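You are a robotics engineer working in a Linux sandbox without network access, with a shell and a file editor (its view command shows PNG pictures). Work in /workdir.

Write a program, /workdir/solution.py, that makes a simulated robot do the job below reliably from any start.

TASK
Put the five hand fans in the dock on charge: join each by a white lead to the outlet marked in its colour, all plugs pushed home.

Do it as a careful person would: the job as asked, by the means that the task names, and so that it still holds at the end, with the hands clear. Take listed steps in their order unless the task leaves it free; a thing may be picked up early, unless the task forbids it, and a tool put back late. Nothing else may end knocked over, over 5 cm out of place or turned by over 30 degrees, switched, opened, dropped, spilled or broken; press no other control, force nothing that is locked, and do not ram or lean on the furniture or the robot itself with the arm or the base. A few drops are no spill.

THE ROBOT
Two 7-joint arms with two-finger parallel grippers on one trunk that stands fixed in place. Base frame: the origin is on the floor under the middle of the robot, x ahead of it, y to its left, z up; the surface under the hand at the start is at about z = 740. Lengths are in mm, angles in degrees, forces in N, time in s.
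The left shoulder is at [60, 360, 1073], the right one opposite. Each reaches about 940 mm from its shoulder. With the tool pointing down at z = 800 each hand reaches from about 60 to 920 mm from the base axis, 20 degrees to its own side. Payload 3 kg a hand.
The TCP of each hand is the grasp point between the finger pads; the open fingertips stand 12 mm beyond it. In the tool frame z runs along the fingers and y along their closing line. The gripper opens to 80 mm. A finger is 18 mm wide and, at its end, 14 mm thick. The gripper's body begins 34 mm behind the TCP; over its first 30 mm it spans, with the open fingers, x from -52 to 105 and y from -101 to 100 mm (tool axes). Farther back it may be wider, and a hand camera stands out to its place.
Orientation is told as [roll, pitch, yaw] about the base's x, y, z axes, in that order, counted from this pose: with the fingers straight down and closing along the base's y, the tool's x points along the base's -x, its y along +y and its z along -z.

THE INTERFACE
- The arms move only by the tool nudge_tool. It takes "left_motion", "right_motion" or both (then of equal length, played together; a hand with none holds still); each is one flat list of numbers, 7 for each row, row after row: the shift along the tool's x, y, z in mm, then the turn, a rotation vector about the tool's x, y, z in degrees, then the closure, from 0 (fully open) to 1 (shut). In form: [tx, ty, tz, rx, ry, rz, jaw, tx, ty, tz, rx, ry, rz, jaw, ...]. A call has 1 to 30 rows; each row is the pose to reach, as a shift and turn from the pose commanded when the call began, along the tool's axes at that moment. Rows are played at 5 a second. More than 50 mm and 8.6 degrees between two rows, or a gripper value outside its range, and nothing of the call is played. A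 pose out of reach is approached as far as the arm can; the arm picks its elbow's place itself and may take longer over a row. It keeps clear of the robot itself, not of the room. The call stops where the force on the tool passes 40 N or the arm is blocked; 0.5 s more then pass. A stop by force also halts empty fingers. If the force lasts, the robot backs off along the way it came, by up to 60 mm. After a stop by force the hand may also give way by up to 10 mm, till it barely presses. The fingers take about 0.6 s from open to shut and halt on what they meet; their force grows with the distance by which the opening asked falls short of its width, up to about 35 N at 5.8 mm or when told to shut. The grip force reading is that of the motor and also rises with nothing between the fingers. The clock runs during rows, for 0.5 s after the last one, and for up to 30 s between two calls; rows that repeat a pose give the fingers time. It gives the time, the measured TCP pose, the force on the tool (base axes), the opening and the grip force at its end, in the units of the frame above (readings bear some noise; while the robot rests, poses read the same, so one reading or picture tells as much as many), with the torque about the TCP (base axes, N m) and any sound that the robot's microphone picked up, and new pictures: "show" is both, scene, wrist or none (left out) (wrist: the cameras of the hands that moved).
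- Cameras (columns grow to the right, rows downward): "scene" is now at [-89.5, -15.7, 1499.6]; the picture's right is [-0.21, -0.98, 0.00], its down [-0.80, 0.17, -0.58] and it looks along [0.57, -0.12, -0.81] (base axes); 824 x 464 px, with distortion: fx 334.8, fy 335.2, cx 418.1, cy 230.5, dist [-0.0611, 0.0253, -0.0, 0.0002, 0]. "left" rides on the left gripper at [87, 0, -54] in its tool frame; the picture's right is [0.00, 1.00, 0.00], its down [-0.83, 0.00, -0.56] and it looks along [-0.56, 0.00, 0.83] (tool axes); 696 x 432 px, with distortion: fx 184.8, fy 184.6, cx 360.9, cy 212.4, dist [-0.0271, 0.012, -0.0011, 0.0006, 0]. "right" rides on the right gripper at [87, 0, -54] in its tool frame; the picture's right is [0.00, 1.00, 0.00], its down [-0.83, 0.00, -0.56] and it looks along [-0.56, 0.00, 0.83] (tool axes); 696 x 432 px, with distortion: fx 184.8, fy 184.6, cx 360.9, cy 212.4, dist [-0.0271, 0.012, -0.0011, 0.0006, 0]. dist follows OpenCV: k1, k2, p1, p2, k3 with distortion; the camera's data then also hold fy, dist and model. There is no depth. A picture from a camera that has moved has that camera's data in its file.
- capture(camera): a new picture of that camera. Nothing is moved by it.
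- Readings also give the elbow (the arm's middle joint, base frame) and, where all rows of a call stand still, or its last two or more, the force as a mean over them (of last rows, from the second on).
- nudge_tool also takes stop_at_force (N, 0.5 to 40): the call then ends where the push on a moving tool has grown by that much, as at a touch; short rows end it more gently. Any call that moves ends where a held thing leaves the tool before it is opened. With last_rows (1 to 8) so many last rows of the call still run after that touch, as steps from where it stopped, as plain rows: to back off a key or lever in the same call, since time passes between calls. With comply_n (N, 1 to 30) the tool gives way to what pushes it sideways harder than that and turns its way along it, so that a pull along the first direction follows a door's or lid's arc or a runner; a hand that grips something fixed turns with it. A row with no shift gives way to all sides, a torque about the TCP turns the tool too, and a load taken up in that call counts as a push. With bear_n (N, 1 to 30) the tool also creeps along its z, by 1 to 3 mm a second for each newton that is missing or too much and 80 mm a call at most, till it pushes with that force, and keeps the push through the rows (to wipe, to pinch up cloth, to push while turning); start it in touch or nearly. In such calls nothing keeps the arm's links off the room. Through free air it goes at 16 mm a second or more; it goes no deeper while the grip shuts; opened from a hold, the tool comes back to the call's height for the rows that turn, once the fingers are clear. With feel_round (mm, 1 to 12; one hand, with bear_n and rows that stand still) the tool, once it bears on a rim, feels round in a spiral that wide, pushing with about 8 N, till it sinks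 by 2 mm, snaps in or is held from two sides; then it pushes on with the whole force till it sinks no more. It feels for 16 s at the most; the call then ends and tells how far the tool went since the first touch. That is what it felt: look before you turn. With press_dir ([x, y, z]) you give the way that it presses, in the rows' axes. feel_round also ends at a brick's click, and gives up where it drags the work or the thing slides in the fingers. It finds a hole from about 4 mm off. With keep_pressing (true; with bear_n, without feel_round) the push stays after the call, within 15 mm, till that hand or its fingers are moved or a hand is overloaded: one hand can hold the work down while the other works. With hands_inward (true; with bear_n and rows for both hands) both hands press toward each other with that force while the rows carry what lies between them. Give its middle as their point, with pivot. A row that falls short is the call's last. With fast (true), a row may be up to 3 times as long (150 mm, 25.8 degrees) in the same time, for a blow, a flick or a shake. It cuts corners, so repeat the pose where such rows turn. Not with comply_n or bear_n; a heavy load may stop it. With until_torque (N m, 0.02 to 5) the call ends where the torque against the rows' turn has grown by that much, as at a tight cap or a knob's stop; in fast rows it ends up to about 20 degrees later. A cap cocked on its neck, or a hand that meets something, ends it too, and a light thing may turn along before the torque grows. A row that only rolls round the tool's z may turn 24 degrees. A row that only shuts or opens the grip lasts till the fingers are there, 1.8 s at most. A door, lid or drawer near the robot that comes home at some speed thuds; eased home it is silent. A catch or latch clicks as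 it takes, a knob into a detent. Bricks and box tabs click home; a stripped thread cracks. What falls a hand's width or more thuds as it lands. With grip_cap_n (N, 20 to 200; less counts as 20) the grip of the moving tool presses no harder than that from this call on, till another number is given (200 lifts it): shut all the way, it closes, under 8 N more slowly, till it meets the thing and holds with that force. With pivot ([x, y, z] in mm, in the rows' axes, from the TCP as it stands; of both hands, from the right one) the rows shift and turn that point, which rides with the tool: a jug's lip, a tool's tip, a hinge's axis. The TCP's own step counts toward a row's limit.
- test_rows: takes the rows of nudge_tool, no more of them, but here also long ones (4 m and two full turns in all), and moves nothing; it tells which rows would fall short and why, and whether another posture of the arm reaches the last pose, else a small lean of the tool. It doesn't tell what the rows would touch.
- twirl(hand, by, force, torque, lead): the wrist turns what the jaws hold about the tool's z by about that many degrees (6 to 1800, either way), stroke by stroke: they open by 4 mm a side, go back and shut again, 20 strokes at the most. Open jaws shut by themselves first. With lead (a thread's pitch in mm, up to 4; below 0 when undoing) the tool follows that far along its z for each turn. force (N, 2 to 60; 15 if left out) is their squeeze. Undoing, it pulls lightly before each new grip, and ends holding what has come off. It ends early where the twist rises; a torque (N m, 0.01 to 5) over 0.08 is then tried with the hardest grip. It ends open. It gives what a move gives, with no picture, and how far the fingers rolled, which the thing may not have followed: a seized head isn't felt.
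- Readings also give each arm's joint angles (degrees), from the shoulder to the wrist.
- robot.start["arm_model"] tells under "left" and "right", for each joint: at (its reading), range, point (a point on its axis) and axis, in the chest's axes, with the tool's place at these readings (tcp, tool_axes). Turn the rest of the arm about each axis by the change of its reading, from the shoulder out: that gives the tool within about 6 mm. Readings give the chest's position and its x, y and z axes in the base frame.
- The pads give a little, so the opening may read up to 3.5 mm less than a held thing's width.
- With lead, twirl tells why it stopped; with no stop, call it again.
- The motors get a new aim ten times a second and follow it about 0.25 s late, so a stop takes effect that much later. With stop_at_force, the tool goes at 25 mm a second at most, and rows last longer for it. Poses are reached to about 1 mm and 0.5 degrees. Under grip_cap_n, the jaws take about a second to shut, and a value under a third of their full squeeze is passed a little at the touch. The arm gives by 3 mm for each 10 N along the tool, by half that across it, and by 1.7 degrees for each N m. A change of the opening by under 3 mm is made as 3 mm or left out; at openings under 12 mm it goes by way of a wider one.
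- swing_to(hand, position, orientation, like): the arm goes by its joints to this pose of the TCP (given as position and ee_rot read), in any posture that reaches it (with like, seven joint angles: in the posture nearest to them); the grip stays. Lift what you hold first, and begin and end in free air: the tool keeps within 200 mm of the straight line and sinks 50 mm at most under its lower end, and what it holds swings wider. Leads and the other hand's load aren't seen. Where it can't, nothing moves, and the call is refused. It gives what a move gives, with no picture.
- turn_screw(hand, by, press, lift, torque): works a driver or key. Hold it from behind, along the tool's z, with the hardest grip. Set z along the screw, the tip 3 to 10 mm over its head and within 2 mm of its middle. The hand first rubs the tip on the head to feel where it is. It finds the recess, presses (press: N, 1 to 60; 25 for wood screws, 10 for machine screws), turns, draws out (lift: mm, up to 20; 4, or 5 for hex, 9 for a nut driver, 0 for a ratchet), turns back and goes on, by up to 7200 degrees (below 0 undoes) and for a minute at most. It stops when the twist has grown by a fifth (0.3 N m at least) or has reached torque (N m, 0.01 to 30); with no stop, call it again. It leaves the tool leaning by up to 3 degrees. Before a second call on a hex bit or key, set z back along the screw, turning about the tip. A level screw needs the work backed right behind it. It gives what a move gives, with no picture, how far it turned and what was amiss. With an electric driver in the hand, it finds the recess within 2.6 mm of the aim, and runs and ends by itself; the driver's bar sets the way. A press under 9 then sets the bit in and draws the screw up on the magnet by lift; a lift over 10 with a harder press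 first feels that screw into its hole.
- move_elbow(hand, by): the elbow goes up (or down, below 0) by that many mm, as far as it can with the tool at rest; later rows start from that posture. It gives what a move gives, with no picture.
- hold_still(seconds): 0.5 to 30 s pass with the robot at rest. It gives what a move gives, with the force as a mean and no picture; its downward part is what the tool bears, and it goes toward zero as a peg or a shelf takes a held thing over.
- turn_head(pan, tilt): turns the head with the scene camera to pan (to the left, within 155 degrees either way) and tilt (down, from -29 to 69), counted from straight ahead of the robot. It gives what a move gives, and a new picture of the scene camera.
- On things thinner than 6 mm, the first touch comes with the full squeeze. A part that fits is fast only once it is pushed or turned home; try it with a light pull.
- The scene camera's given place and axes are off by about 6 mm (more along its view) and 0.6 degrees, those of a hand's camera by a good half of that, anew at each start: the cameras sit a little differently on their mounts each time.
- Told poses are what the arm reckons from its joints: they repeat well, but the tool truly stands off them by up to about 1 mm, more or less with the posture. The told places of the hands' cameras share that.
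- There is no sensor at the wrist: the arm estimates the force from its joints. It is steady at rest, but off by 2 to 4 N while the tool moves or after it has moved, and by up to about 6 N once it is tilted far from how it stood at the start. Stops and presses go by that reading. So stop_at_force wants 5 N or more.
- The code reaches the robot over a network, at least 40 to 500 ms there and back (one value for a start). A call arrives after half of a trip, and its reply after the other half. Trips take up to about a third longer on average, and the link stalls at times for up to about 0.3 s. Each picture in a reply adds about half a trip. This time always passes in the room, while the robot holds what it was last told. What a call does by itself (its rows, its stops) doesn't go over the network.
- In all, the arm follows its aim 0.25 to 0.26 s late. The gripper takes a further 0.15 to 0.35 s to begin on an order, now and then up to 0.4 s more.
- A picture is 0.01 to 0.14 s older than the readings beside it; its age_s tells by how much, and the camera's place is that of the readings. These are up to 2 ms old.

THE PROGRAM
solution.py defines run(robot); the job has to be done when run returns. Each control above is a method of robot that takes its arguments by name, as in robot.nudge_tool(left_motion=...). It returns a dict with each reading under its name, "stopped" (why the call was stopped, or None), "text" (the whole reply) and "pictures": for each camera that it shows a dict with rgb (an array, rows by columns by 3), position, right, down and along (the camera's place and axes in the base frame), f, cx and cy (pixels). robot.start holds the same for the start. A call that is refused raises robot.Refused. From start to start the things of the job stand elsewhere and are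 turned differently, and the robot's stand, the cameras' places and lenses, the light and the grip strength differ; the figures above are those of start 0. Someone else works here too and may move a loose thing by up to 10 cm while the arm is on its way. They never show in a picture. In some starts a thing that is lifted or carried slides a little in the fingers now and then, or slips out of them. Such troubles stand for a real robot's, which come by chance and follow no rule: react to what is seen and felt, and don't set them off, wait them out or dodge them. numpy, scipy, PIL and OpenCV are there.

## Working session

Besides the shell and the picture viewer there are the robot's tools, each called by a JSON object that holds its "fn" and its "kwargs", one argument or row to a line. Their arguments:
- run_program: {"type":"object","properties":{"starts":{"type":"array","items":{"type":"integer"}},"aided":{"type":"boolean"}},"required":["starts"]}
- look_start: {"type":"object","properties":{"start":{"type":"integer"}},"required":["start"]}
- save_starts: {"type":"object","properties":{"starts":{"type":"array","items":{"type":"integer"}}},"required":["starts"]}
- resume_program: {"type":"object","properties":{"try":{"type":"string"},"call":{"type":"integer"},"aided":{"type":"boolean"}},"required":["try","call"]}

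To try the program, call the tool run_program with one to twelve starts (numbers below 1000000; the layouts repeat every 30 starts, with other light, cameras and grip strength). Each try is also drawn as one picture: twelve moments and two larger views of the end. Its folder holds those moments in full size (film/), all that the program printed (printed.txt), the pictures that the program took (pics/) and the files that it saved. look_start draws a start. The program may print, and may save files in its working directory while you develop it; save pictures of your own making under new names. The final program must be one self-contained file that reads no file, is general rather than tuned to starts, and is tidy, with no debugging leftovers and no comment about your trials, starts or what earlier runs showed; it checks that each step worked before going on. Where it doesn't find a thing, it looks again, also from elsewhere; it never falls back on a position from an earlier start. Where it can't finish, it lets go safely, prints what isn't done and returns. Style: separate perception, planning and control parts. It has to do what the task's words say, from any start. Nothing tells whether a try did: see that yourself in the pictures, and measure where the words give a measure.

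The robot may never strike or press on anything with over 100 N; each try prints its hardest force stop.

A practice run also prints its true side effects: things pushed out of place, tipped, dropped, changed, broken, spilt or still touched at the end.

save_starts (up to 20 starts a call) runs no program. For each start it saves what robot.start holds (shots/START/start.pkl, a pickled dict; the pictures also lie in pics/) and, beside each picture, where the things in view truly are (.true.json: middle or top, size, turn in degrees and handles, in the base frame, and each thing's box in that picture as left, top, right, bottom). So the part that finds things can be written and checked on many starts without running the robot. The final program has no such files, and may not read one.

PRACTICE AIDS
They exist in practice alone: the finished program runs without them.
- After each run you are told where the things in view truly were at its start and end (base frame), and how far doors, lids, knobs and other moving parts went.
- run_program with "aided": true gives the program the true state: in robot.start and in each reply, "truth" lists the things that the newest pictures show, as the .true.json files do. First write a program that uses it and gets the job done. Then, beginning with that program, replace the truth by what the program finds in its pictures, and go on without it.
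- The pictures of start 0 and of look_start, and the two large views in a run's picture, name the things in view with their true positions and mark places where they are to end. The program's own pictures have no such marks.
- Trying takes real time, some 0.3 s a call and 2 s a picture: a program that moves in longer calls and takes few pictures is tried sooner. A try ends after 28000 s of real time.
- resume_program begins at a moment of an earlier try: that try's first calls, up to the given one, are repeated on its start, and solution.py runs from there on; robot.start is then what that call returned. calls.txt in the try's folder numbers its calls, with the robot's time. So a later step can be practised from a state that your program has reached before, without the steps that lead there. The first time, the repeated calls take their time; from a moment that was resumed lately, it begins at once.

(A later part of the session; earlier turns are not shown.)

```bash
cd /workdir; ls; wc -l src/*.py; cat ed.py build.py
```

```text
__pycache__
a1.py
a2.py
build.py
cal16.pkl
d1.py
d10.py
d11.py
d12.py
d13.py
d14.py
d15.py
d16.py
d2.py
d20.py
d21.py
d22.py
d23.py
d24.py
d25.py
d26.py
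d27.py
d28.py
d29.py
d3.py
d30.py
d31.py
d32.py
d33.py
d4.py
d5.py
d6.py
d7.py
d8.py
d9.py
dbg.py
dev.py
e1.py
e2.py
e3.py
e4.py
e5.py
e6.py
e7.py
e8.py
e9.py
ed.py
exp1.py
fm.py
go.py
held.pkl
kin.py
layouts.pkl
lg.py
lib0.py
lib1.py
mont.py
ov.py
p1.py
pics
res.py
runs
sc.py
shots
sol_dev.py
solution.py
src
src_023
src_031
src_031b
src_036
src_040
src_044
src_045
src_046
src_051
src_055
src_057
src_058
src_063
src_064
st1.py
st10.py
st2.py
st3.py
st4.py
st5.py
st6.py
st7.py
st8.py
st9.py
start0
t1.py
t2.py
t3.py
t4.py
t_cal.py
t_cord.py
t_dock.py
t_fin.py
t_geo.py
t_id.py
t_pitch.py
t_plug.py
t_stand.py
t_sur.py
t_teth.py
tile.py
v
vv.py
x1.py
x2.py
x3.py
x4.py
x5.py
x6.py
x7.py
x8.py
x9.py
xl.py
   152 src/a_base.py
    82 src/b_view.py
   178 src/c_dock.py
   215 src/d_plug.py
   256 src/e_table.py
   127 src/e_trail.py
   568 src/f_plan.py
   192 src/g_ctl.py
   768 src/h_job.py
  2538 total
def sub(f,a,b,n=1):
    f='/workdir/src/'+f+'.py'; s=open(f).read(); assert s.count(a)>=1,(f,a[:60]); open(f,'w').write(s.replace(a,b) if n==0 else s.replace(a,b,n))
def between(f,a,b,new):
    f='/workdir/src/'+f+'.py'; s=open(f).read(); i=s.index(a); j=s.index(b,i) if b else len(s); open(f,'w').write(s[:i]+new+s[j:])
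import glob,sys,re
final='final' in sys.argv
src=''.join(open(f).read() for f in sorted(glob.glob('/workdir/src/*.py')))
if final: src=''.join(l for l in src.splitlines(True) if '#DBG' not in l)
else: src+=open('/workdir/dbg.py').read()
open('/workdir/solution.py' if 'out' in sys.argv or final else '/workdir/sol_dev.py','w').write(src)
```

```bash
cd /workdir; cat src/h_job.py
```

```text
# ============================================================================
# The job
# ============================================================================

TABLE_GUESS = 740.0
PARKING = vec(400, 560, 1060)
# (yaw, tilt, the camera's place in the dock's frame) for the left hand; mirrored for the right.
CALIBRATION_VIEWS = [(0, -34, (0, 0, 190)), (0, 10, (-10, 60, 170)), (0, 45, (-110, 0, 125)),
                     (-55, 0, (-50, 85, 160)), (-110, -15, (10, 70, 175))]
SURVEY_PLACES = [(-45, -130, 215), (-120, -20, 200), (-45, 90, 215), (-120, 200, 200), (-30, 310, 205)]
FAR_SURVEY_PLACE = (-100, 440, 200)
# The camera's place and the tool's tilt.
DOCK_VIEWS = [(-90, -100, 175, 10), (10, -60, 230, -15), (-60, 0, 195, 0), (10, 60, 230, -15), (-90, 100, 175, 10)]
LOOSE_OPENING = 10.0        # hides little of a picture and still can't shut on a cord
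SURVEY_REACH = 130.0        # how far past the robot's middle a hand's camera goes
ROUNDS = 4
STEPS_PER_PLUG = 14
FEELING_FORCE, PUSH_FORCE = 15.0, 28.0      # a firm push beside the hole would turn the plug in the fingers
TRIALS_PER_HOLE = 32
LEANS = (0, -5, 4, -10, 8, -15, 12, -20)     # with which a plug is pushed that sticks part way


class Job:
    def __init__(self, robot):
        self.robot = robot
        self.arms = {hand: Arm(robot, hand) for hand in SIDE}
        self.working = None             # the arm that is over the table
        self.rough_dock = None          # the dock's frame as the head's camera has it
        self.leads = []                 # the unfinished leads as last seen
        self.lead = None                # the one of them that is being worked on
        self.seated = set()             # (shape, fan) of each plug that is home
        self.begin_plug()

    def begin_plug(self):
        self.setbacks = self.spreads = self.rolls = self.scrapes_in_a_row = self.carries_in_a_row = 0
        self.hitch_ruled_out = False
        self.tried_places = []          # (point, radius) where a plug has been laid down
        self.tried_grasps = []          # where the cord has been reached for
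        self.approached = None          # (hand, station) of the grasp that is under way
        self.blocked = []               # such grasps in the course of which an arm didn't get through

    # ---- arms

    def park(self, arm):
        arm.withdraw(PARKING * (1, arm.side, 1))

    def take_over(self, hand):
        """Get the other arm out of the way, and this one ready over the table."""
        arm = self.arms[hand]
        if self.working not in (None, arm):
            self.park(self.working)
        elif self.working is arm:
            along = np.clip(arm.side * arm.dock.frame.local(arm.station.p)[1], 0, 300)
            arm.withdraw(arm.dock.frame.apply((-80, arm.side * along, 220)))
        self.working = arm
        return arm

    def route(self, arm, goal):
        """Stations that lead up, over everything, and to the place above goal."""
        height = (arm.dock.table if arm.dock else TABLE_GUESS) + TRAVEL_HEIGHT
        rise = [arm.station.at_height(height)] if arm.station.p[2] < height - 25 else []
        return rise + [goal if goal.p[2] > height - 25 else goal.at_height(height)]

    def look_from(self, arm, station):
        arm.move(*self.route(arm, station), station)
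        return arm.look()

    # ---- the dock

    def find_dock(self):
        best = (None, 0.0)
        for pan, tilt in ((0, 54), (-18, 50), (18, 50), (0, 40)):
            view = View(self.robot.turn_head(pan=pan, tilt=tilt)["pictures"]["scene"])
            best = max(best, locate_dock(view, TABLE_GUESS), key=lambda found: found[1])
            if best[1] > 2.7:
                break
        return best[0]

    def measure_dock(self, arm):
        rough = self.rough_dock
        for attempt in range(3):
            frame, views = rough.nudged(vec(-15 * attempt, 20 * attempt * arm.side, 0, 0, 0, 0)), []
            for yaw, tilt, place in CALIBRATION_VIEWS:
                place = frame.apply(vec(*place) * (1, arm.side, 1))
                views.append(self.look_from(arm, camera_station(place, heading(frame.R[:, 0]) + yaw * arm.side, tilt)))
                if len(views) == 1:
                    rough, _ = locate_labels(views[0], rough)
                    frame = frame if attempt else rough
            result = calibrate(views, rough)
            if result:
                arm.mount, arm.dock = result
                debug("dock", arm.hand, arm.mount, arm.dock.frame.p, arm.dock.yaw, arm.dock.outlet_of_fan)  #DBG
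                return
        raise Setback("the dock could not be measured")

    def check_dock(self):
        """Strike off the plugs that no longer stand in their holes."""
        arm = self.take_over(self.working.hand)
        views = self.dock_views(arm, arm.dock.frame.p)
        debug("final", views[-1].no)  #DBG
        for shape, fan in list(self.seated):
            if gone_from(views, shape, self.hole(arm, shape, fan), arm.dock.frame.R[:, 0]):
                print(f"The {shape.name} plug of fan {fan + 1} from the left has come out.")
                self.seated.remove((shape, fan))
        self.leads = [lead for lead in self.leads if lead.socket is None or self.half_done(self.fan_of(lead))]
        self.leads += [Lead(socket=arm.dock.sockets[fan]) for fan in range(len(ROW))
                       if self.half_done(fan) and fan not in map(self.fan_of, self.leads)]
        for arm in self.arms.values():
            arm.heard.clear()

    def half_done(self, fan):
        return (SMALL, fan) in self.seated and (LARGE, fan) not in self.seated

    def fan_of(self, lead):
        """The fan that a lead is plugged into, or None."""
        if lead.socket is None:
            return None
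        return np.argmin(np.linalg.norm(self.working.dock.sockets - lead.socket, axis=1))

    def hole(self, arm, shape, fan):
        return arm.dock.sockets[fan] if shape is SMALL else arm.dock.outlets[arm.dock.outlet_of_fan[fan]]

    # ---- the table

    def survey_views(self, arm, places):
        arm.opening = LOOSE_OPENING
        farthest = -SURVEY_REACH - arm.side * arm.dock.frame.p[1]
        places = [arm.dock.frame.apply((x, max(y, farthest) * arm.side, z)) for x, y, z in places]
        if np.linalg.norm(places[-1] - arm.station.p) < np.linalg.norm(places[0] - arm.station.p):
            places.reverse()
        return [self.look_from(arm, camera_station(place, arm.dock.yaw)) for place in places]

    def dock_views(self, arm, place):
        """Pictures of the dock, from above and from the front, round this place in its row."""
        arm.opening = LOOSE_OPENING
        middle = arm.side * max(arm.side * arm.dock.frame.local(place)[1], -60 - arm.side * arm.dock.frame.p[1])
        return [self.look_from(arm, camera_station(arm.dock.frame.apply((x, middle + y, z)), arm.dock.yaw, tilt))
                for x, y, z, tilt in DOCK_VIEWS]

    def take_stock(self, arm, views):
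        """Find the plugs in these pictures of the table and regroup the leads."""
        survey = Survey(views, arm.dock, obstacles(arm.dock, [self.hole(arm, *key) for key in self.seated]))
        debug_survey(arm, survey)  #DBG
        self.leads = pair_plugs(survey, self.leads, len(self.lacking(LARGE)))
        return survey

    def overview(self):
        """Look over the whole table with both hands, each of which first measures the dock."""
        views = []
        for hand in SIDE:
            arm = self.take_over(hand)
            if not arm.dock:
                self.measure_dock(arm)
            views += self.survey_views(arm, SURVEY_PLACES[1:] + [FAR_SURVEY_PLACE] * bool(self.seated))
        edge = self.take_stock(arm, views).front_edge()
        for arm in self.arms.values():
            arm.dock.edge = edge if np.isinf(arm.dock.edge) else arm.dock.edge

    def survey(self, arm):
        """Look over this arm's part of the table, from other places after a setback, and find the lead in hand."""
        places = np.array(SURVEY_PLACES) + [(0, 0, 0), (-25, 40, 0), (25, -40, 0)][self.setbacks % 3]
        outermost = max([arm.side * arm.dock.frame.local(p.pose.p)[1] for p in self.lead.plugs], default=0)
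        if outermost > 340 or self.setbacks > 1:
            places = np.vstack([places, FAR_SURVEY_PLACE])
        survey = self.take_stock(arm, self.survey_views(arm, places))
        same = [lead for lead in self.leads if lead.socket is self.lead.socket]
        if not same:
            self.leads.append(self.lead)
            raise Setback("no lead is in sight")
        self.lead = min(same, key=lambda lead: unlike(lead, self.lead) + 40 * (not lead.small) + 0.01 * sum(
            np.linalg.norm(lead.plugs[0].pose.p - old.pose.p) for old in self.lead.plugs if lead.plugs))
        for lead in self.leads:
            if lead.socket is not None and lead.large:
                lead.lane = find_lane(survey, lead.large, lead.socket)
        debug_leads(self)  #DBG
        return survey

    # ---- handling plugs on the table

    def approach(self, arm, plug, station, opening):
        """Look from above a station and come down close over it. Returns the plug as seen there, and the station
        moved with it."""
        arm.opening, self.approached = opening, (arm.hand, station)
        arm.go(*self.route(arm, station), station.shifted(45 * UP), step=32)
        view = arm.look()
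        seen = plug_at(view, plug)
        debug_plug("close", view, seen)  #DBG
        if not seen:
            raise Setback(f"the {plug.shape.name} plug is no longer where it was")
        return seen, arm.close_in(station.following(plug.pose, seen.pose), (16,))

    def untried(self, arm, grasp):
        """Whether this grasp is unlike those that the arm couldn't see through."""
        return not any(hand == arm.hand and np.linalg.norm(station.p - grasp.station.p) < 25
                       and np.linalg.norm(station.angles - grasp.station.angles) < 40 for hand, station in self.blocked)

    def best_grasps(self, arm, plug, relief, limit, leans=(0, -15, 15)):
        """The best grasp from above under this cost, the best with the hand the other way round, and the best of
        those that lean otherwise."""
        kinds = {}
        for grasp in upright_grasps(arm.hand, plug, relief, leans):
            if grasp.cost < limit and self.untried(arm, grasp):
                kinds.setdefault(faces_tip(grasp.station, plug), {}).setdefault(grasp.station.tilt, grasp)
        return [grasp for rank in itertools.zip_longest(*[kind.values() for kind in kinds.values()])
                for grasp in rank if grasp]

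    def lower(self, arm, station, beyond=0.0):
        """Go down to a station, or a little beyond, till something is felt. Returns the height above the station."""
        for height, step in ((4.0, 4.0), (-beyond, 1.5)):
            if arm.station.p[2] > station.p[2] + height and arm.move(station.shifted(height * UP), step=step,
                                                                     rest=int(height <= 0), stop_at_force=6.0):
                break
        debug("down", arm.pose.p[2] - station.p[2], arm.force)  #DBG
        return arm.pose.p[2] - station.p[2]

    def touch_down(self, arm, station, beyond=0.0):
        """Go down till something is felt, and lift the fingers just enough to open or shut without scraping."""
        self.lower(arm, station, beyond)
        arm.move(arm.station.shifted(0.8 * UP), rest=0)

    def take(self, arm, plug, station):
        """From just above the leaning grasp, touch the table and shut. Returns the plug in tool axes."""
        gap = self.lower(arm, station, 2.5)
        gap = gap if gap < 1.5 else self.lower(arm, station, 2.5)
        if gap > 2.5:
            raise Setback("the hand met something above the table")
        arm.shut()
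        debug("grip", arm.width)  #DBG
        if not arm.holds_flat(plug.shape, 0.9):
            raise Setback(f"the fingers didn't shut cleanly on the {plug.shape.name} plug")
        arm.taken_at = arm.station
        held = arm.pose.inverse() @ lying(plug.shape, plug.pose.p, arm.station.yaw + 180,
                                          arm.pose.p[2] - fingertip_depth(GRASP_TILT) - max(gap - 0.7, 0))
        return Plug(plug.shape, Pose(held.p * (1, 0, 1), TOOL_DOWN @ turn(0, GRASP_TILT, 0) @ turn(0, 0, 180)))

    def let_go(self, arm):
        """Open a little and draw the fingers back along themselves."""
        arm.taken_at, arm.way_back = None, []
        arm.open(min(arm.width + 9, FULL_OPENING))
        arm.move(arm.station.shifted(-32 * arm.aim.R[:, 2] + 6 * UP), step=12, rest=0)

    def can_insert(self, arm, way, grasp, hole):
        """Whether the arm can go this way to a leaning grasp, and on from there to the hole."""
        over = Station(hole + (-10, 0, 90), arm.dock.yaw, 20)
        return arm.can_follow(*way, grasp, *low_way(grasp, over), over)

    def plan_carry(self, arm, survey, lead, plug, hole, limit, avoid):
        """The best grasp under this cost and a resting place, both in reach: (grasp, place, lift), or None."""
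        grasps = self.best_grasps(arm, plug, Relief(survey, self.leads, plug), limit)[:2]
        if not grasps:
            return None
        relief = Relief(survey, self.leads, plug, with_own_cord=False)
        places = resting_places(arm.hand, plug, lead, relief, (arm.dock.edge + 26, 60), hole, self.tried_places + avoid)
        places = [place for cost, place in places[:8] if cost < places[0][0] + 40 + 20 * self.setbacks]
        for grasp, place in itertools.product(grasps, places):
            start, end = grasp.station, grasp.station.following(plug.pose, place)
            leaning = leaning_station(arm.hand, Plug(plug.shape, place), relief.table)
            if faces_tip(start, plug) and abs(end.yaw - leaning.yaw) > 90:
                continue
            lift = carrying_height(grasp, end, place.R[:, 0], relief)
            way = carrying_way(start, end, place.R[:, 0], lift, lead, arm.dock)
            if arm.can_follow(*self.route(arm, start), start, *way, leaning.shifted(40 * UP), leaning):
                return grasp, place, lift
        return None

    def grip(self, arm, plug, grasp):
        """Take a plug from above. Returns it as seen just before."""
        seen, start = self.approach(arm, plug, grasp.station, grasp.opening)
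        if self.lower(arm, start) > 4.0:
            raise Setback("the fingers met something above the table")
        if arm.shut() < 5:
            raise Setback(f"the fingers missed the {plug.shape.name} plug")
        debug("grip", arm.width)  #DBG
        arm.taken_at, self.scrapes_in_a_row = arm.station, 0
        return seen

    def carry(self, arm, lead, plug, grasp, place, lift):
        """Take a plug from above and set it down, still in the fingers."""
        debug("carry", plug.shape.name, grasp.cost, grasp.station.p, grasp.station.angles, place.p, heading(-place.R[:, 0]))  #DBG
        seen = self.grip(arm, plug, grasp)
< truncated lines 283-474 >
...(arm, plug, grasp)
                    arm.go(*way, within=35, step=12, rest=0)
                    plug.pose, other.cord, self.hitch_ruled_out = place, None, True
                    self.let_go(arm)
                    if not self.spread(self.take_over(arm.hand), survey, hole, by=lead.large):
                        self.lead = other
                    return True
        self.hitch_ruled_out = True
        return False

    def pick(self, arm, survey, plug, hole):
        """Get the plug into the leaning grasp and return it in tool axes; or, where that can't be done yet, move it
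        or a plug that is in its way, and return None."""
        relief = Relief(survey, self.leads, plug)
        grasp = leaning_grasp(arm.hand, plug, relief)
        debug("leaning", bool(grasp), "PINNED" * int(relief.pinned), plug.roll, plug.pitch, plug.lowest - relief.table)  #DBG
        if (grasp and self.untried(arm, grasp)
                and self.can_insert(arm, self.route(arm, grasp.station), grasp.station, hole)):
            return self.take(arm, *self.approach(arm, plug, grasp.station, grasp.opening))
        partly_hidden = len(self.lead.plugs) < 2      # its other plug may hang over the table's edge
        if (partly_hidden or self.carries_in_a_row >= 2) and self.spread(arm, survey, hole):
            return None
        twisted = plug.on_edge and (self.lead.socket is not None or self.spreads > 1)
        if twisted and self.rolls < min(2 * self.carries_in_a_row, 6) and self.roll_over(arm, plug, relief):
            return None
        may_scrape = self.scrapes_in_a_row < 3 and not plug.on_edge
        plan = self.plan_carry(arm, survey, self.lead, plug, hole, CLEAN, [])
        if not plan and (may_scrape and self.scrape(arm, plug, relief) or self.spread(arm, survey, hole)
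                         or self.clear_away(arm, survey, plug, hole) or self.haul(arm, survey, plug.shape, hole)):
            return None
        plan = plan or self.plan_carry(arm, survey, self.lead, plug, hole, np.inf, [])
        if not plan:
            raise Setback(f"the {plug.shape.name} plug can't be got at")
        relief = Relief(survey, self.leads, plug, with_own_cord=False)
        self.carries_in_a_row += 1
        self.carry(arm, self.lead, plug, *plan)
        leaning = leaning_station(arm.hand, plug, relief.table)
        if faces_tip(arm.station, plug) and self.can_insert(arm, [], leaning, hole):
            return self.regrasp(arm, plug, relief)
        debug("no regrasp", faces_tip(arm.station, plug))  #DBG
        self.let_go(arm)
        return None

    def clear_away(self, arm, survey, plug, hole):
        """Carry off a plug that keeps the fingers from this one, if there is one that can be taken."""
        for lead, other in [(lead, other) for lead in self.leads for other in lead.plugs if other is not plug]:
            if np.linalg.norm(other.pose.p - plug.pose.p) > 65:
                continue
            grasps = upright_grasps(arm.hand, plug, Relief(survey, self.leads, plug).without([other]))
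            plan = any(grasp.cost < CLEAN + 4 for grasp in grasps) and self.plan_carry(
                arm, survey, lead, other, hole if lead is self.lead else None, CLEAN, [(plug.pose.p, 85.0)] * 2)
            if plan:
                self.carry(arm, lead, other, *plan)
                self.let_go(arm)
                return True
        return False

    # ---- plugging in

    def check_hold(self, arm, view, held):
        if not arm.holds_flat(held.shape):
            raise Setback(f"the {held.shape.name} plug has turned in the fingers or slipped out")
        seen = plug_in_fingers(view, Plug(held.shape, arm.pose @ held.pose))
        debug_plug("held", view, seen)  #DBG
        pose = arm.pose.inverse() @ seen.pose
        debug("held change", held.pose.local(pose.p), rotvec_of(held.pose.R.T @ pose.R), arm.width)  #DBG
        return Plug(held.shape, pose) if seen.score > 0.3 else held

    def check_hole(self, arm, view, hole):
        """The hole, moved sideways to where the picture that shows the held plug has it."""
        frame = Pose(hole, arm.dock.frame.R)
        aside = find_middle(view, frame, (-22, 6), 20.0)
        debug("hole", aside)  #DBG
        return frame.apply((0, aside, 0)) if abs(aside) < 2.6 else hole

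    def push(self, arm, start, mouth, force=PUSH_FORCE):
        """Push straight down from start. Returns how far the hand then is below mouth, and ahead of it."""
        arm.move(start.at_height(mouth.p[2] - 20), step=1.3, stop_at_force=max(force - max(arm.force[2], 0), 6))
        debug("push", arm.pose.p - mouth.p, arm.force, arm.snapped, arm.width)  #DBG
        drift, _, height = (arm.pose.p - mouth.p) @ arm.dock.frame.R
        if arm.force[2] > 10:
            arm.move(arm.station.shifted(0.25 * arm.force[2] * UP), step=2)
        return -height, drift

    def work_home(self, arm, held, hole, lean, depth, drift):
        """Drive home a plug that sticks part way, leaning it against the way that each push drives the hand.

        A plug snaps in some way before it is home. It is never pulled out, as that would lift a fan."""
        shape, tried, since_snap = held.shape, [lean] * int(depth < 4.5), 0
        for _ in range(9):
            since_snap += arm.snapped
            if arm.snapped and (depth > shape.tip[0] - 0.9 or since_snap > 4):
                return
            if depth > shape.tip[0] + 2.5:      # the fingers have slid along the plug
                depth = 3.5
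                arm.open(shape.body[1] + 4)
                arm.go(arm.station.at_height(leaning_mouth(hole, held, arm.dock, lean).p[2] - depth), step=2)
                arm.shut()
                if not arm.holds_flat(shape):
                    return
            wanted = lean + 2.5 * drift * (abs(drift) > 1.2) - 1
            lean = min(LEANS, key=lambda other: abs(other - wanted) + 7 * tried.count(other))
            tried.append(lean)
            debug("lean", lean)  #DBG
            mouth = leaning_mouth(hole, held, arm.dock, lean)
            arm.move(mouth.shifted(-depth * UP), step=1.0, stop_at_force=14.0)
            depth, drift = self.push(arm, arm.station, mouth)

    def sweep(self, arm, mouth, side):
        """Brush a cord off the hole with the held plug's tip, coming from this side."""
        start, end = mouth.shifted(13 * side + 1.5 * UP), mouth.shifted(-6 * side + 1.5 * UP)
        arm.go(start.shifted(9 * UP), step=4)
        debug("sweep", side)  #DBG
        if self.lower(arm, start) < 1.2:
            arm.move(end, step=2, stop_at_force=6.0)

    def transfer(self, arm, survey, held, hole):
        """Bring the held plug upright over its hole."""
        start, over = arm.station, insertion_station(hole, held, arm.dock, 70)
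        near = replace(over, tilt=25.0).shifted(10 * UP)
        landing = landing_place(Relief(survey, self.leads).without(self.lead.plugs, self.lead.cord), hole)
        ways = transfer_ways(start, near, self.lead, arm.dock, landing)
        way = next((way for way in ways if arm.can_follow(*way, near)), ways[-1])
        debug("transfer", [w is way for w in ways].index(True), len(ways), arm.dock.frame.local(landing))  #DBG
        if held.shape is SMALL and way is not ways[-1]:
            yaw = arm.dock.yaw
            self.lead.large = Plug(LARGE, lying(LARGE, landing + 35 * direction(yaw), yaw + 180, arm.dock.table), 0.5)
        arm.go(start.shifted(25 * UP + 6 * unit(over.p - start.p)), step=10, rest=0)
        if arm.move(*way, near, step=16 if held.shape is SMALL else 28, rest=0) not in (None, OUT_OF_REACH):
            raise Setback(f"the {held.shape.name} plug didn't get to its hole")
        arm.way_back = [near, *way[:-3:-1]]
        clear = over.shifted(vec(-62, 0, 5))
        arm.ease_wrist(over, over.shifted(-100 * UP), clear, clear.shifted(100 * UP))

    def find_hole(self, arm, held, hole):
        """Feel round till the held plug's tip goes in. Returns (place, lean, depth, drift) after a firm push."""
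        forward, left, _ = arm.dock.frame.R.T
        misses, sides, face = [], [left, -left, -forward], 0.3
        while len(misses) < TRIALS_PER_HOLE and arm.holds_flat(held.shape):
            x, y, lean = next_trial(misses)
            place = hole + x * forward + y * left
            mouth = leaning_mouth(place, held, arm.dock, lean)
            debug("aim", (float(x), float(y), round(lean)))  #DBG
            depth, drift = self.push(arm, arm.close_in(mouth, (4, 2.5)), mouth, FEELING_FORCE)
            touched = (x + drift, y + (arm.pose.p - mouth.p) @ left)
            if arm.snapped or depth > face + 0.9:
                depth, drift = self.push(arm, arm.station, mouth)
                if arm.snapped or depth > face + 1.9:
                    return place, lean, depth, drift
            arm.go(arm.station.shifted((max(depth, 0) + 4) * UP), step=3, rest=0)
            if held.shape is SMALL and depth > -1.3 and fan_lifted(arm.look(), Pose(hole, arm.dock.frame.R)):
                return place, lean, *self.push(arm, arm.station, mouth)      # the tip is wedged in the socket
            if depth < -1.3 and sides:
                self.sweep(arm, mouth, sides.pop(0))
            else:
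                misses.append(np.clip(touched, (x - 1, y - 1), (x + 1, y + 1)))
                face = max(depth, -1.0)
        return None

    def plug_in(self, arm, held, hole):
        shape, view = held.shape, arm.look()
        held, hole = self.check_hold(arm, view, held), self.check_hole(arm, view, hole)
        arm.close_in(leaning_mouth(hole, held, arm.dock, 0), (22, 9))
        arm.heard.discard("snap")
        entry = self.find_hole(arm, held, hole)
        if entry:
            self.work_home(arm, held, *entry)
        if not arm.snapped:
            debug_after(self, arm)  #DBG
            raise Setback(f"the {shape.name} plug didn't go into its hole")
        self.let_go(arm)
        arm.move(arm.station.shifted(-60 * arm.aim.R[:, 2] + 10 * UP), step=20, rest=0)
        debug_after(self, arm)  #DBG

    # ---- one fan

    def recover(self, arm):
        """Lay back what the fingers hold, and get clear."""
        if arm.taken_at and arm.width > 5:
            if arm.way_back:
                arm.move(arm.station.at_height(arm.way_back[0].p[2]), *arm.way_back, step=20, rest=0)
            arm.move(*self.route(arm, arm.taken_at), arm.taken_at.shifted(14 * UP), step=20)
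            self.touch_down(arm, arm.taken_at, 1.0)
        self.let_go(arm)

    def advance(self, arm, fan, shape, failures):
        """Look at the table and do the next thing that brings this fan's plug nearer to its hole."""
        self.approached = None
        survey, hole = self.survey(arm), self.hole(arm, shape, fan)
        plug = self.lead.plug(shape)
        if self.unhitch(arm, survey, hole):
            return
        if failures >= (3 if plug else 1) and (self.spread(arm, survey, hole) or self.haul(arm, survey, shape, hole)):
            return
        if not plug:
            raise Setback(f"the {shape.name} plug isn't in sight")
        held = self.pick(arm, survey, plug, hole)
        if held:
            self.transfer(arm, survey, held, hole)
            if shape is LARGE and "pop" in arm.heard:
                raise Setback("a plug has come out")
            self.plug_in(arm, held, hole)
            self.seated.add((shape, fan))

    def hand_for(self, fan, shape, other):
        """The hand on the side of the plug or its fan, or else the other one."""
        plug, dock = self.lead.plug(shape), self.working.dock
        offset = dock.frame.local(plug.pose.p)[1] if plug else 0.0
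        handier = -plug.axis[1] if plug and shape is SMALL else self.working.side
        side = offset if abs(offset) > 190 else ROW[fan] or handier
        other = other and (not plug or abs(plug.pose.p[1]) < 260)
        return "left" if (side > 0) != other else "right"

    def seat(self, fan, shape):
        self.begin_plug()
        in_a_row = 0
        for _ in range(STEPS_PER_PLUG):
            try:
                if any("pop" in arm.heard for arm in self.arms.values()):
                    self.check_dock()
                if shape is LARGE and not self.half_done(fan):
                    break
                arm = self.take_over(self.hand_for(fan, shape, self.setbacks % 5 > 2))
                self.advance(arm, fan, shape, in_a_row)
                in_a_row = 0
            except Setback as setback:
                print(f"Trying again: {setback}.")
                if isinstance(setback, Blocked) and self.approached:
                    self.blocked.append(self.approached)
                self.recover(self.working)
                self.setbacks, in_a_row = self.setbacks + 1, in_a_row + 1
            if (shape, fan) in self.seated:
                return True
            if in_a_row == 6:
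                break
        return False

    def connect(self, fan):
        dock = self.working.dock
        if (SMALL, fan) in self.seated:
            self.lead = next(lead for lead in self.leads if self.fan_of(lead) == fan)
        else:
            free = [lead for lead in self.leads if lead.socket is None]
            if not free:
                return
            self.lead = lead_for(fan, self.lacking(SMALL), free, dock)
            if not self.seat(fan, SMALL):
                return
            self.lead.small, self.lead.cord, self.lead.socket = None, None, dock.sockets[fan]
        if self.seat(fan, LARGE):
            self.leads.remove(self.lead)

    # ---- all fans

    def lacking(self, shape):
        return [fan for fan in range(len(ROW)) if (shape, fan) not in self.seated]

    def work(self):
        for arm in self.arms.values():
            self.park(arm)
        self.rough_dock = self.find_dock()
        for _ in range(ROUNDS):
            fans = self.lacking(LARGE)
            if not fans:
                break
            self.overview()
            while fans:
                fan = next_fan(fans, self.working.dock)
                debug("FAN", fan, self.working.dock.edge)  #DBG
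                self.connect(fan)
                fans.remove(fan)
            self.check_dock()

    def finish(self):
        """Get the hands clear and tell what is left undone."""
        if self.working:
            if self.working.width < LOOSE_OPENING - 2 or self.working.taken_at:
                self.recover(self.working)
            with contextlib.suppress(Setback):
                self.park(self.working)
        for shape in (SMALL, LARGE):
            for fan in self.lacking(shape):
                print(f"Not done: the {shape.name} plug for fan {fan + 1} from the left isn't home.")
        _print("seated", len(self.seated), "setbacks", _D["n"])  #DBG


def run(robot):
    job = Job(robot)
    try:
        job.work()
    except Setback as setback:
        print(f"Stopping: {setback}.")
    finally:
        job.finish()
        debug_end(robot)  #DBG
```

```bash
cd /workdir; sed -n 280,478p src/h_job.py
```

```text
        """Take a plug from above and set it down, still in the fingers."""
        debug("carry", plug.shape.name, grasp.cost, grasp.station.p, grasp.station.angles, place.p, heading(-place.R[:, 0]))  #DBG
        seen = self.grip(arm, plug, grasp)
        end = arm.station.following(seen.pose, place)
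        end = end.at_height(max(end.p[2] + place.p[2] - seen.pose.p[2], arm.dock.table + fingertip_depth(end.tilt)))
        plug.pose = place
        self.tried_places.append((place.p, 30.0))
        arm.go(*carrying_way(arm.station, end, plug.axis, lift, lead, arm.dock), step=22, rest=0)
        if arm.width < 5:
            raise Setback(f"the {plug.shape.name} plug slipped out of the fingers")
        self.touch_down(arm, end)
        arm.taken_at = None

    def roll_over(self, arm, plug, relief):
        """Twist a cord that keeps its plug on edge, each time the other way, so that the plug falls flat."""
        self.rolls += 1
        for grasp, angle in itertools.product(self.best_grasps(arm, plug, relief, CLEAN, (0,)), (85, 68, 50)):
            roll = angle * (-1) ** (self.rolls + (not faces_tip(grasp.station, plug)))
            way = rolling_way(grasp.station, plug, roll, relief)
            if way and arm.can_follow(*self.route(arm, grasp.station), grasp.station, *way):
                debug("roll", roll, grasp.station.angles)  #DBG
                self.grip(arm, plug, grasp)
                *aloft, down = [station.shifted((arm.station.p - grasp.station.p) * (1, 1, 0)) for station in way]
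                arm.go(*aloft, within=10, step=12)
                self.lower(arm, down)
                arm.move(arm.station.shifted(2 * UP))
                arm.taken_at = None
                arm.open(plug.shape.body[1] + 3)
                clear = arm.station.shifted(40 * UP)
                arm.move(clear, replace(clear, roll=0.0).shifted(60 * UP), step=12, rest=0)
                return True
        return False

    def regrasp(self, arm, plug, relief):
        """Change from the upright to the leaning grasp, with the loosened fingers keeping the plug in line.

        The hand follows a plug that its cord pushes out of them."""
        station = leaning_station(arm.hand, plug, relief.table)
        arm.open(plug.shape.body[1] + (4 if arm.width > plug.shape.body[1] - 2 else 9))     # room to fall flat
        arm.go(*leaning_over(arm.station, station, relief.table), stop_at_force=14.0)
        for _ in range(4):
            view = arm.look()
            plug = plug_near(view, plug, arm.dock)
            debug_plug("caged", view, plug)  #DBG
            if not plug or plug.roll > 25:
                break
            along, aside, _ = (leaning_station(arm.hand, plug, relief.table).p - station.p) @ turn(0, 0, station.yaw)
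            askew = abs(wrap(heading(-plug.axis) - station.yaw))
            if abs(along) < 6 and abs(aside) < (arm.opening - plug.shape.body[1]) / 2 + 1 and askew < 22:
                station = station.shifted(along * direction(station.yaw))
                if abs(along) > 2:
                    arm.go(station.shifted(2.5 * UP), step=3)
                return self.take(arm, plug, station)
            grasp = leaning_grasp(arm.hand, plug, relief)
            if not grasp or abs(grasp.station.yaw - station.yaw) > 45:
                break
            station = grasp.station
            arm.open(max(grasp.opening, arm.opening))
            arm.go(station.shifted(2.5 * UP), step=5, stop_at_force=14.0)
        self.let_go(arm)
        return None

    def scrape(self, arm, plug, relief):
        """Move a plug sideways with a fingertip, if there is a stroke that helps and is in reach."""
        for start, shift in scrapes(arm.hand, plug, relief)[:60:6]:
            if arm.can_follow(*self.route(arm, start), start, start.shifted(shift)):
                self.scrapes_in_a_row += 1
                debug("scrape", plug.shape.name, start.p, start.angles, shift)  #DBG
                if self.lower(arm, self.approach(arm, plug, start, 0.0)[1]) > 5.0:
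                    raise Setback("the fingers met something above the plug")
                arm.move(arm.station.shifted(shift), step=3, stop_at_force=12.0)
                arm.move(arm.station.shifted(30 * UP - 0.2 * shift), step=12, rest=0)
                plug.pose = plug.pose.shifted(shift)
                return True
        return False

    def cord_of(self, arm, survey, shape):
        """The plug in question, and its cord in space from there on, with the evidence for each point.

        The cord is followed from the other end if the plug isn't in sight."""
        plug, tether, dock = self.lead.plug(shape), self.lead.socket, arm.dock
        if not (self.lead.plugs or tether is not None):
            raise Setback("the lead isn't in sight")
        views = survey.pictures
        if not plug or dock.frame.local(plug.tail)[0] > -45:
            views = views + self.dock_views(arm, self.lead.plugs[0].tail if self.lead.plugs else tether)
        if plug:
            return plug, *follow_cord(views, dock, plug.tail, -plug.axis, 190)
        if tether is None:
            start, way = self.lead.plugs[0].tail, -self.lead.plugs[0].axis
        else:
            start, way = tether + 33 * UP, UP
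        cord, evidence = (part[::-1] for part in follow_cord(views, dock, start, way, CORD_LENGTH))
        others = [self.hole(arm, *key) for key in self.seated if key[1] != self.fan_of(self.lead)]
        if any(np.linalg.norm(cord[:30] - hole - 45 * UP, axis=1).min() < 25 for hole in others):
            raise Setback(f"the {shape.name} plug's cord can't be told from one that is plugged in")
        outward = heading(cord[0] - cord[8])
        plug = Plug(shape, lying(shape, cord[0] + 20 * direction(outward), outward, dock.table))
        return plug, cord[:38], evidence[:38]

    def plan_haul(self, arm, survey, shape, hole):
        """A grasp on the cord near this plug, a resting place and the way there, all in reach; or None."""
        plug, cord, evidence = self.cord_of(arm, survey, shape)
        debug("cord", arm.dock.frame.local(cord[::6]).round().tolist(), evidence.mean())  #DBG
        relief = Relief(survey, self.leads, plug, with_own_cord=False)
        avoid = self.tried_places + [(other.pose.p, 55.0) for other in {plug, *survey.plugs}]
        grasps = cord_grasps(arm.hand, cord, evidence, Relief(survey, self.leads))
        grasps = [g for g in grasps if all(np.linalg.norm(g.station.p - p) > 12 for p in self.tried_grasps)]
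        limits = (60 + 10 * self.setbacks, 100, CORD_LENGTH if self.lead.socket is None else 0)
        for grasp in next(filter(None, ([g for g in grasps if g.slack <= limit] for limit in limits)), [])[:40:8]:
            k = int(grasp.slack / CORD_STEP)
            for _, place in resting_places(arm.hand, plug, self.lead, relief, (arm.dock.edge + 45, -65), hole, avoid,
                                           CORD_LENGTH - 60 - grasp.slack)[:12]:
                way = hauling_way(arm.hand, grasp, plug, cord[k] - cord[k - 2], place, relief, self.lead.socket)
                if way and arm.can_follow(*self.route(arm, grasp.station), grasp.station, *way):
                    return grasp, place, way
        return None

    def haul(self, arm, survey, shape, hole):
        """Lift a plug that can't be seen or got at by its cord, and lay it down in the open."""
        plan = self.plan_haul(arm, survey, shape, hole)
        if not plan:
            return False
        grasp, place, way = plan
        debug("haul", grasp.slack, grasp.cost, grasp.station.p, grasp.station.yaw, place.p, heading(-place.R[:, 0]))  #DBG
        self.tried_grasps.append(grasp.station.p)
        arm.opening = grasp.opening
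        arm.go(*self.route(arm, grasp.station), grasp.station.shifted(45 * UP), step=32)
        self.touch_down(arm, arm.close_in(grasp.station, (16,)), 2.0)
        width = arm.shut(gently=True)
        debug("grip", width)  #DBG
        if not 1.0 < width < 7.5:
            raise Setback("the fingers missed the cord")
        self.tried_places.append((place.p, 30.0))
        self.scrapes_in_a_row = 0
        arm.move(*way, step=5, stop_at_force=8.0)
        debug_after(self, arm)  #DBG
        self.let_go(arm)
        return True

    def plan_layout(self, arm, plug, relief, stages, places, bare, turned=False):
        """A way, all in reach, to lift a lead by this plug and to lay it out on one of these places; or None.

        relief is the table as it is, and bare the table without the lead."""
        for grasp in self.best_grasps(arm, plug, relief, CLEAN, (0, -15, 15, -32, 32)):
            approach = self.route(arm, grasp.station) + [grasp.station]
            for small, large in places if arm.can_follow(*approach, grasp.station.shifted(70 * UP)) else []:
                ends = (small, large) if plug.shape is SMALL else (large, small)
                way = spreading_way(arm.hand, grasp.station, plug, stages, *ends, plug.on_edge != turned, bare)
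                if arm.can_follow(*approach, *way):
                    debug("layout", arm.hand, plug.shape.name, grasp.cost, grasp.station.angles, way[-1].angles, arm.dock.frame.local([small.p, large.p]).round().tolist())  #DBG
                    return Layout(plug, grasp, way, small, large)
        return None

    def lay_out(self, arm, lead, layout, stations):
        arm.go(*stations, within=25, step=16, rest=0)
        lead.small, lead.large, lead.cord = Plug(SMALL, layout.small, 0.5), Plug(LARGE, layout.large, 0.5), None
        self.carries_in_a_row = 0
        self.let_go(arm)

    def spread(self, arm, survey, hole, by=None):
        """Lift the lead by a plug till it hangs free of coils and twists, and lay it out straight."""
        lead = self.lead
        if lead.socket is not None or self.spreads >= 4:
            return False
        bare, foot = Relief(survey, self.leads).without(lead.plugs, lead.cord), lifting_foot(arm.dock, lead)
        places = straight_places(arm.hand, bare, hole, self.tried_places)
        for plug in [by] if by else lead.plugs[::-1 if self.spreads % 3 < 2 else 1]:
            stages = [(0.65 * plug.pose.p + 0.35 * foot, 125), (foot, 250), (foot, HANGING_HEIGHT)]
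            layout = self.plan_layout(arm, plug, Relief(survey, self.leads, plug), stages, places, bare,
                                      turned=self.spreads == 1 and lead.plugs[0].on_edge)
            if layout:
                self.spreads += 1
                self.grip(arm, plug, layout.grasp)
                self.tried_places.append((layout.small.p, 30.0))
                self.lay_out(arm, lead, layout, layout.way)
                return True
        return False

    def unhitch(self, arm, survey, hole):
        """Where the lead lies deep in another, and under that one's front leg, either might hook the other when it
        is lifted. That leg is laid aside; then this lead comes free by its large plug, or the other by its small."""
        lead, other = self.lead, not self.hitch_ruled_out and entangled_with(self.lead, self.leads)
        crossing = other and other.large and len(lead.plugs) == 2 and first_crossing(survey, lead.small, other.large)
        if not crossing:
            return False
        plug, relief = other.large, Relief(survey, self.leads, other.large)
        stations = [camera_station(crossing[0] + (x, y, 140), arm.dock.yaw, 0)
                    for x, y in ((-40, -55), (0, 0), (-40, 55), (-90, 0))]
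        views = [self.look_from(arm, clear_of(relief, station)) for station in stations]
        for grasp in self.best_grasps(arm, plug, relief, 2 * CLEAN) if lies_under(views, *crossing) else []:
            for place, way in unfolding_ways(arm.hand, grasp.station, plug, lead.small, relief):
                if arm.can_follow(*self.route(arm, grasp.station), grasp.station, *way):
                    debug("unfold", grasp.cost, grasp.station.angles, arm.dock.frame.local(place.p), way[-1].angles)  #DBG
                    self.grip(arm, plug, grasp)
                    arm.go(*way, within=35, step=12, rest=0)
                    plug.pose, other.cord, self.hitch_ruled_out = place, None, True
                    self.let_go(arm)
                    if not self.spread(self.take_over(arm.hand), survey, hole, by=lead.large):
```

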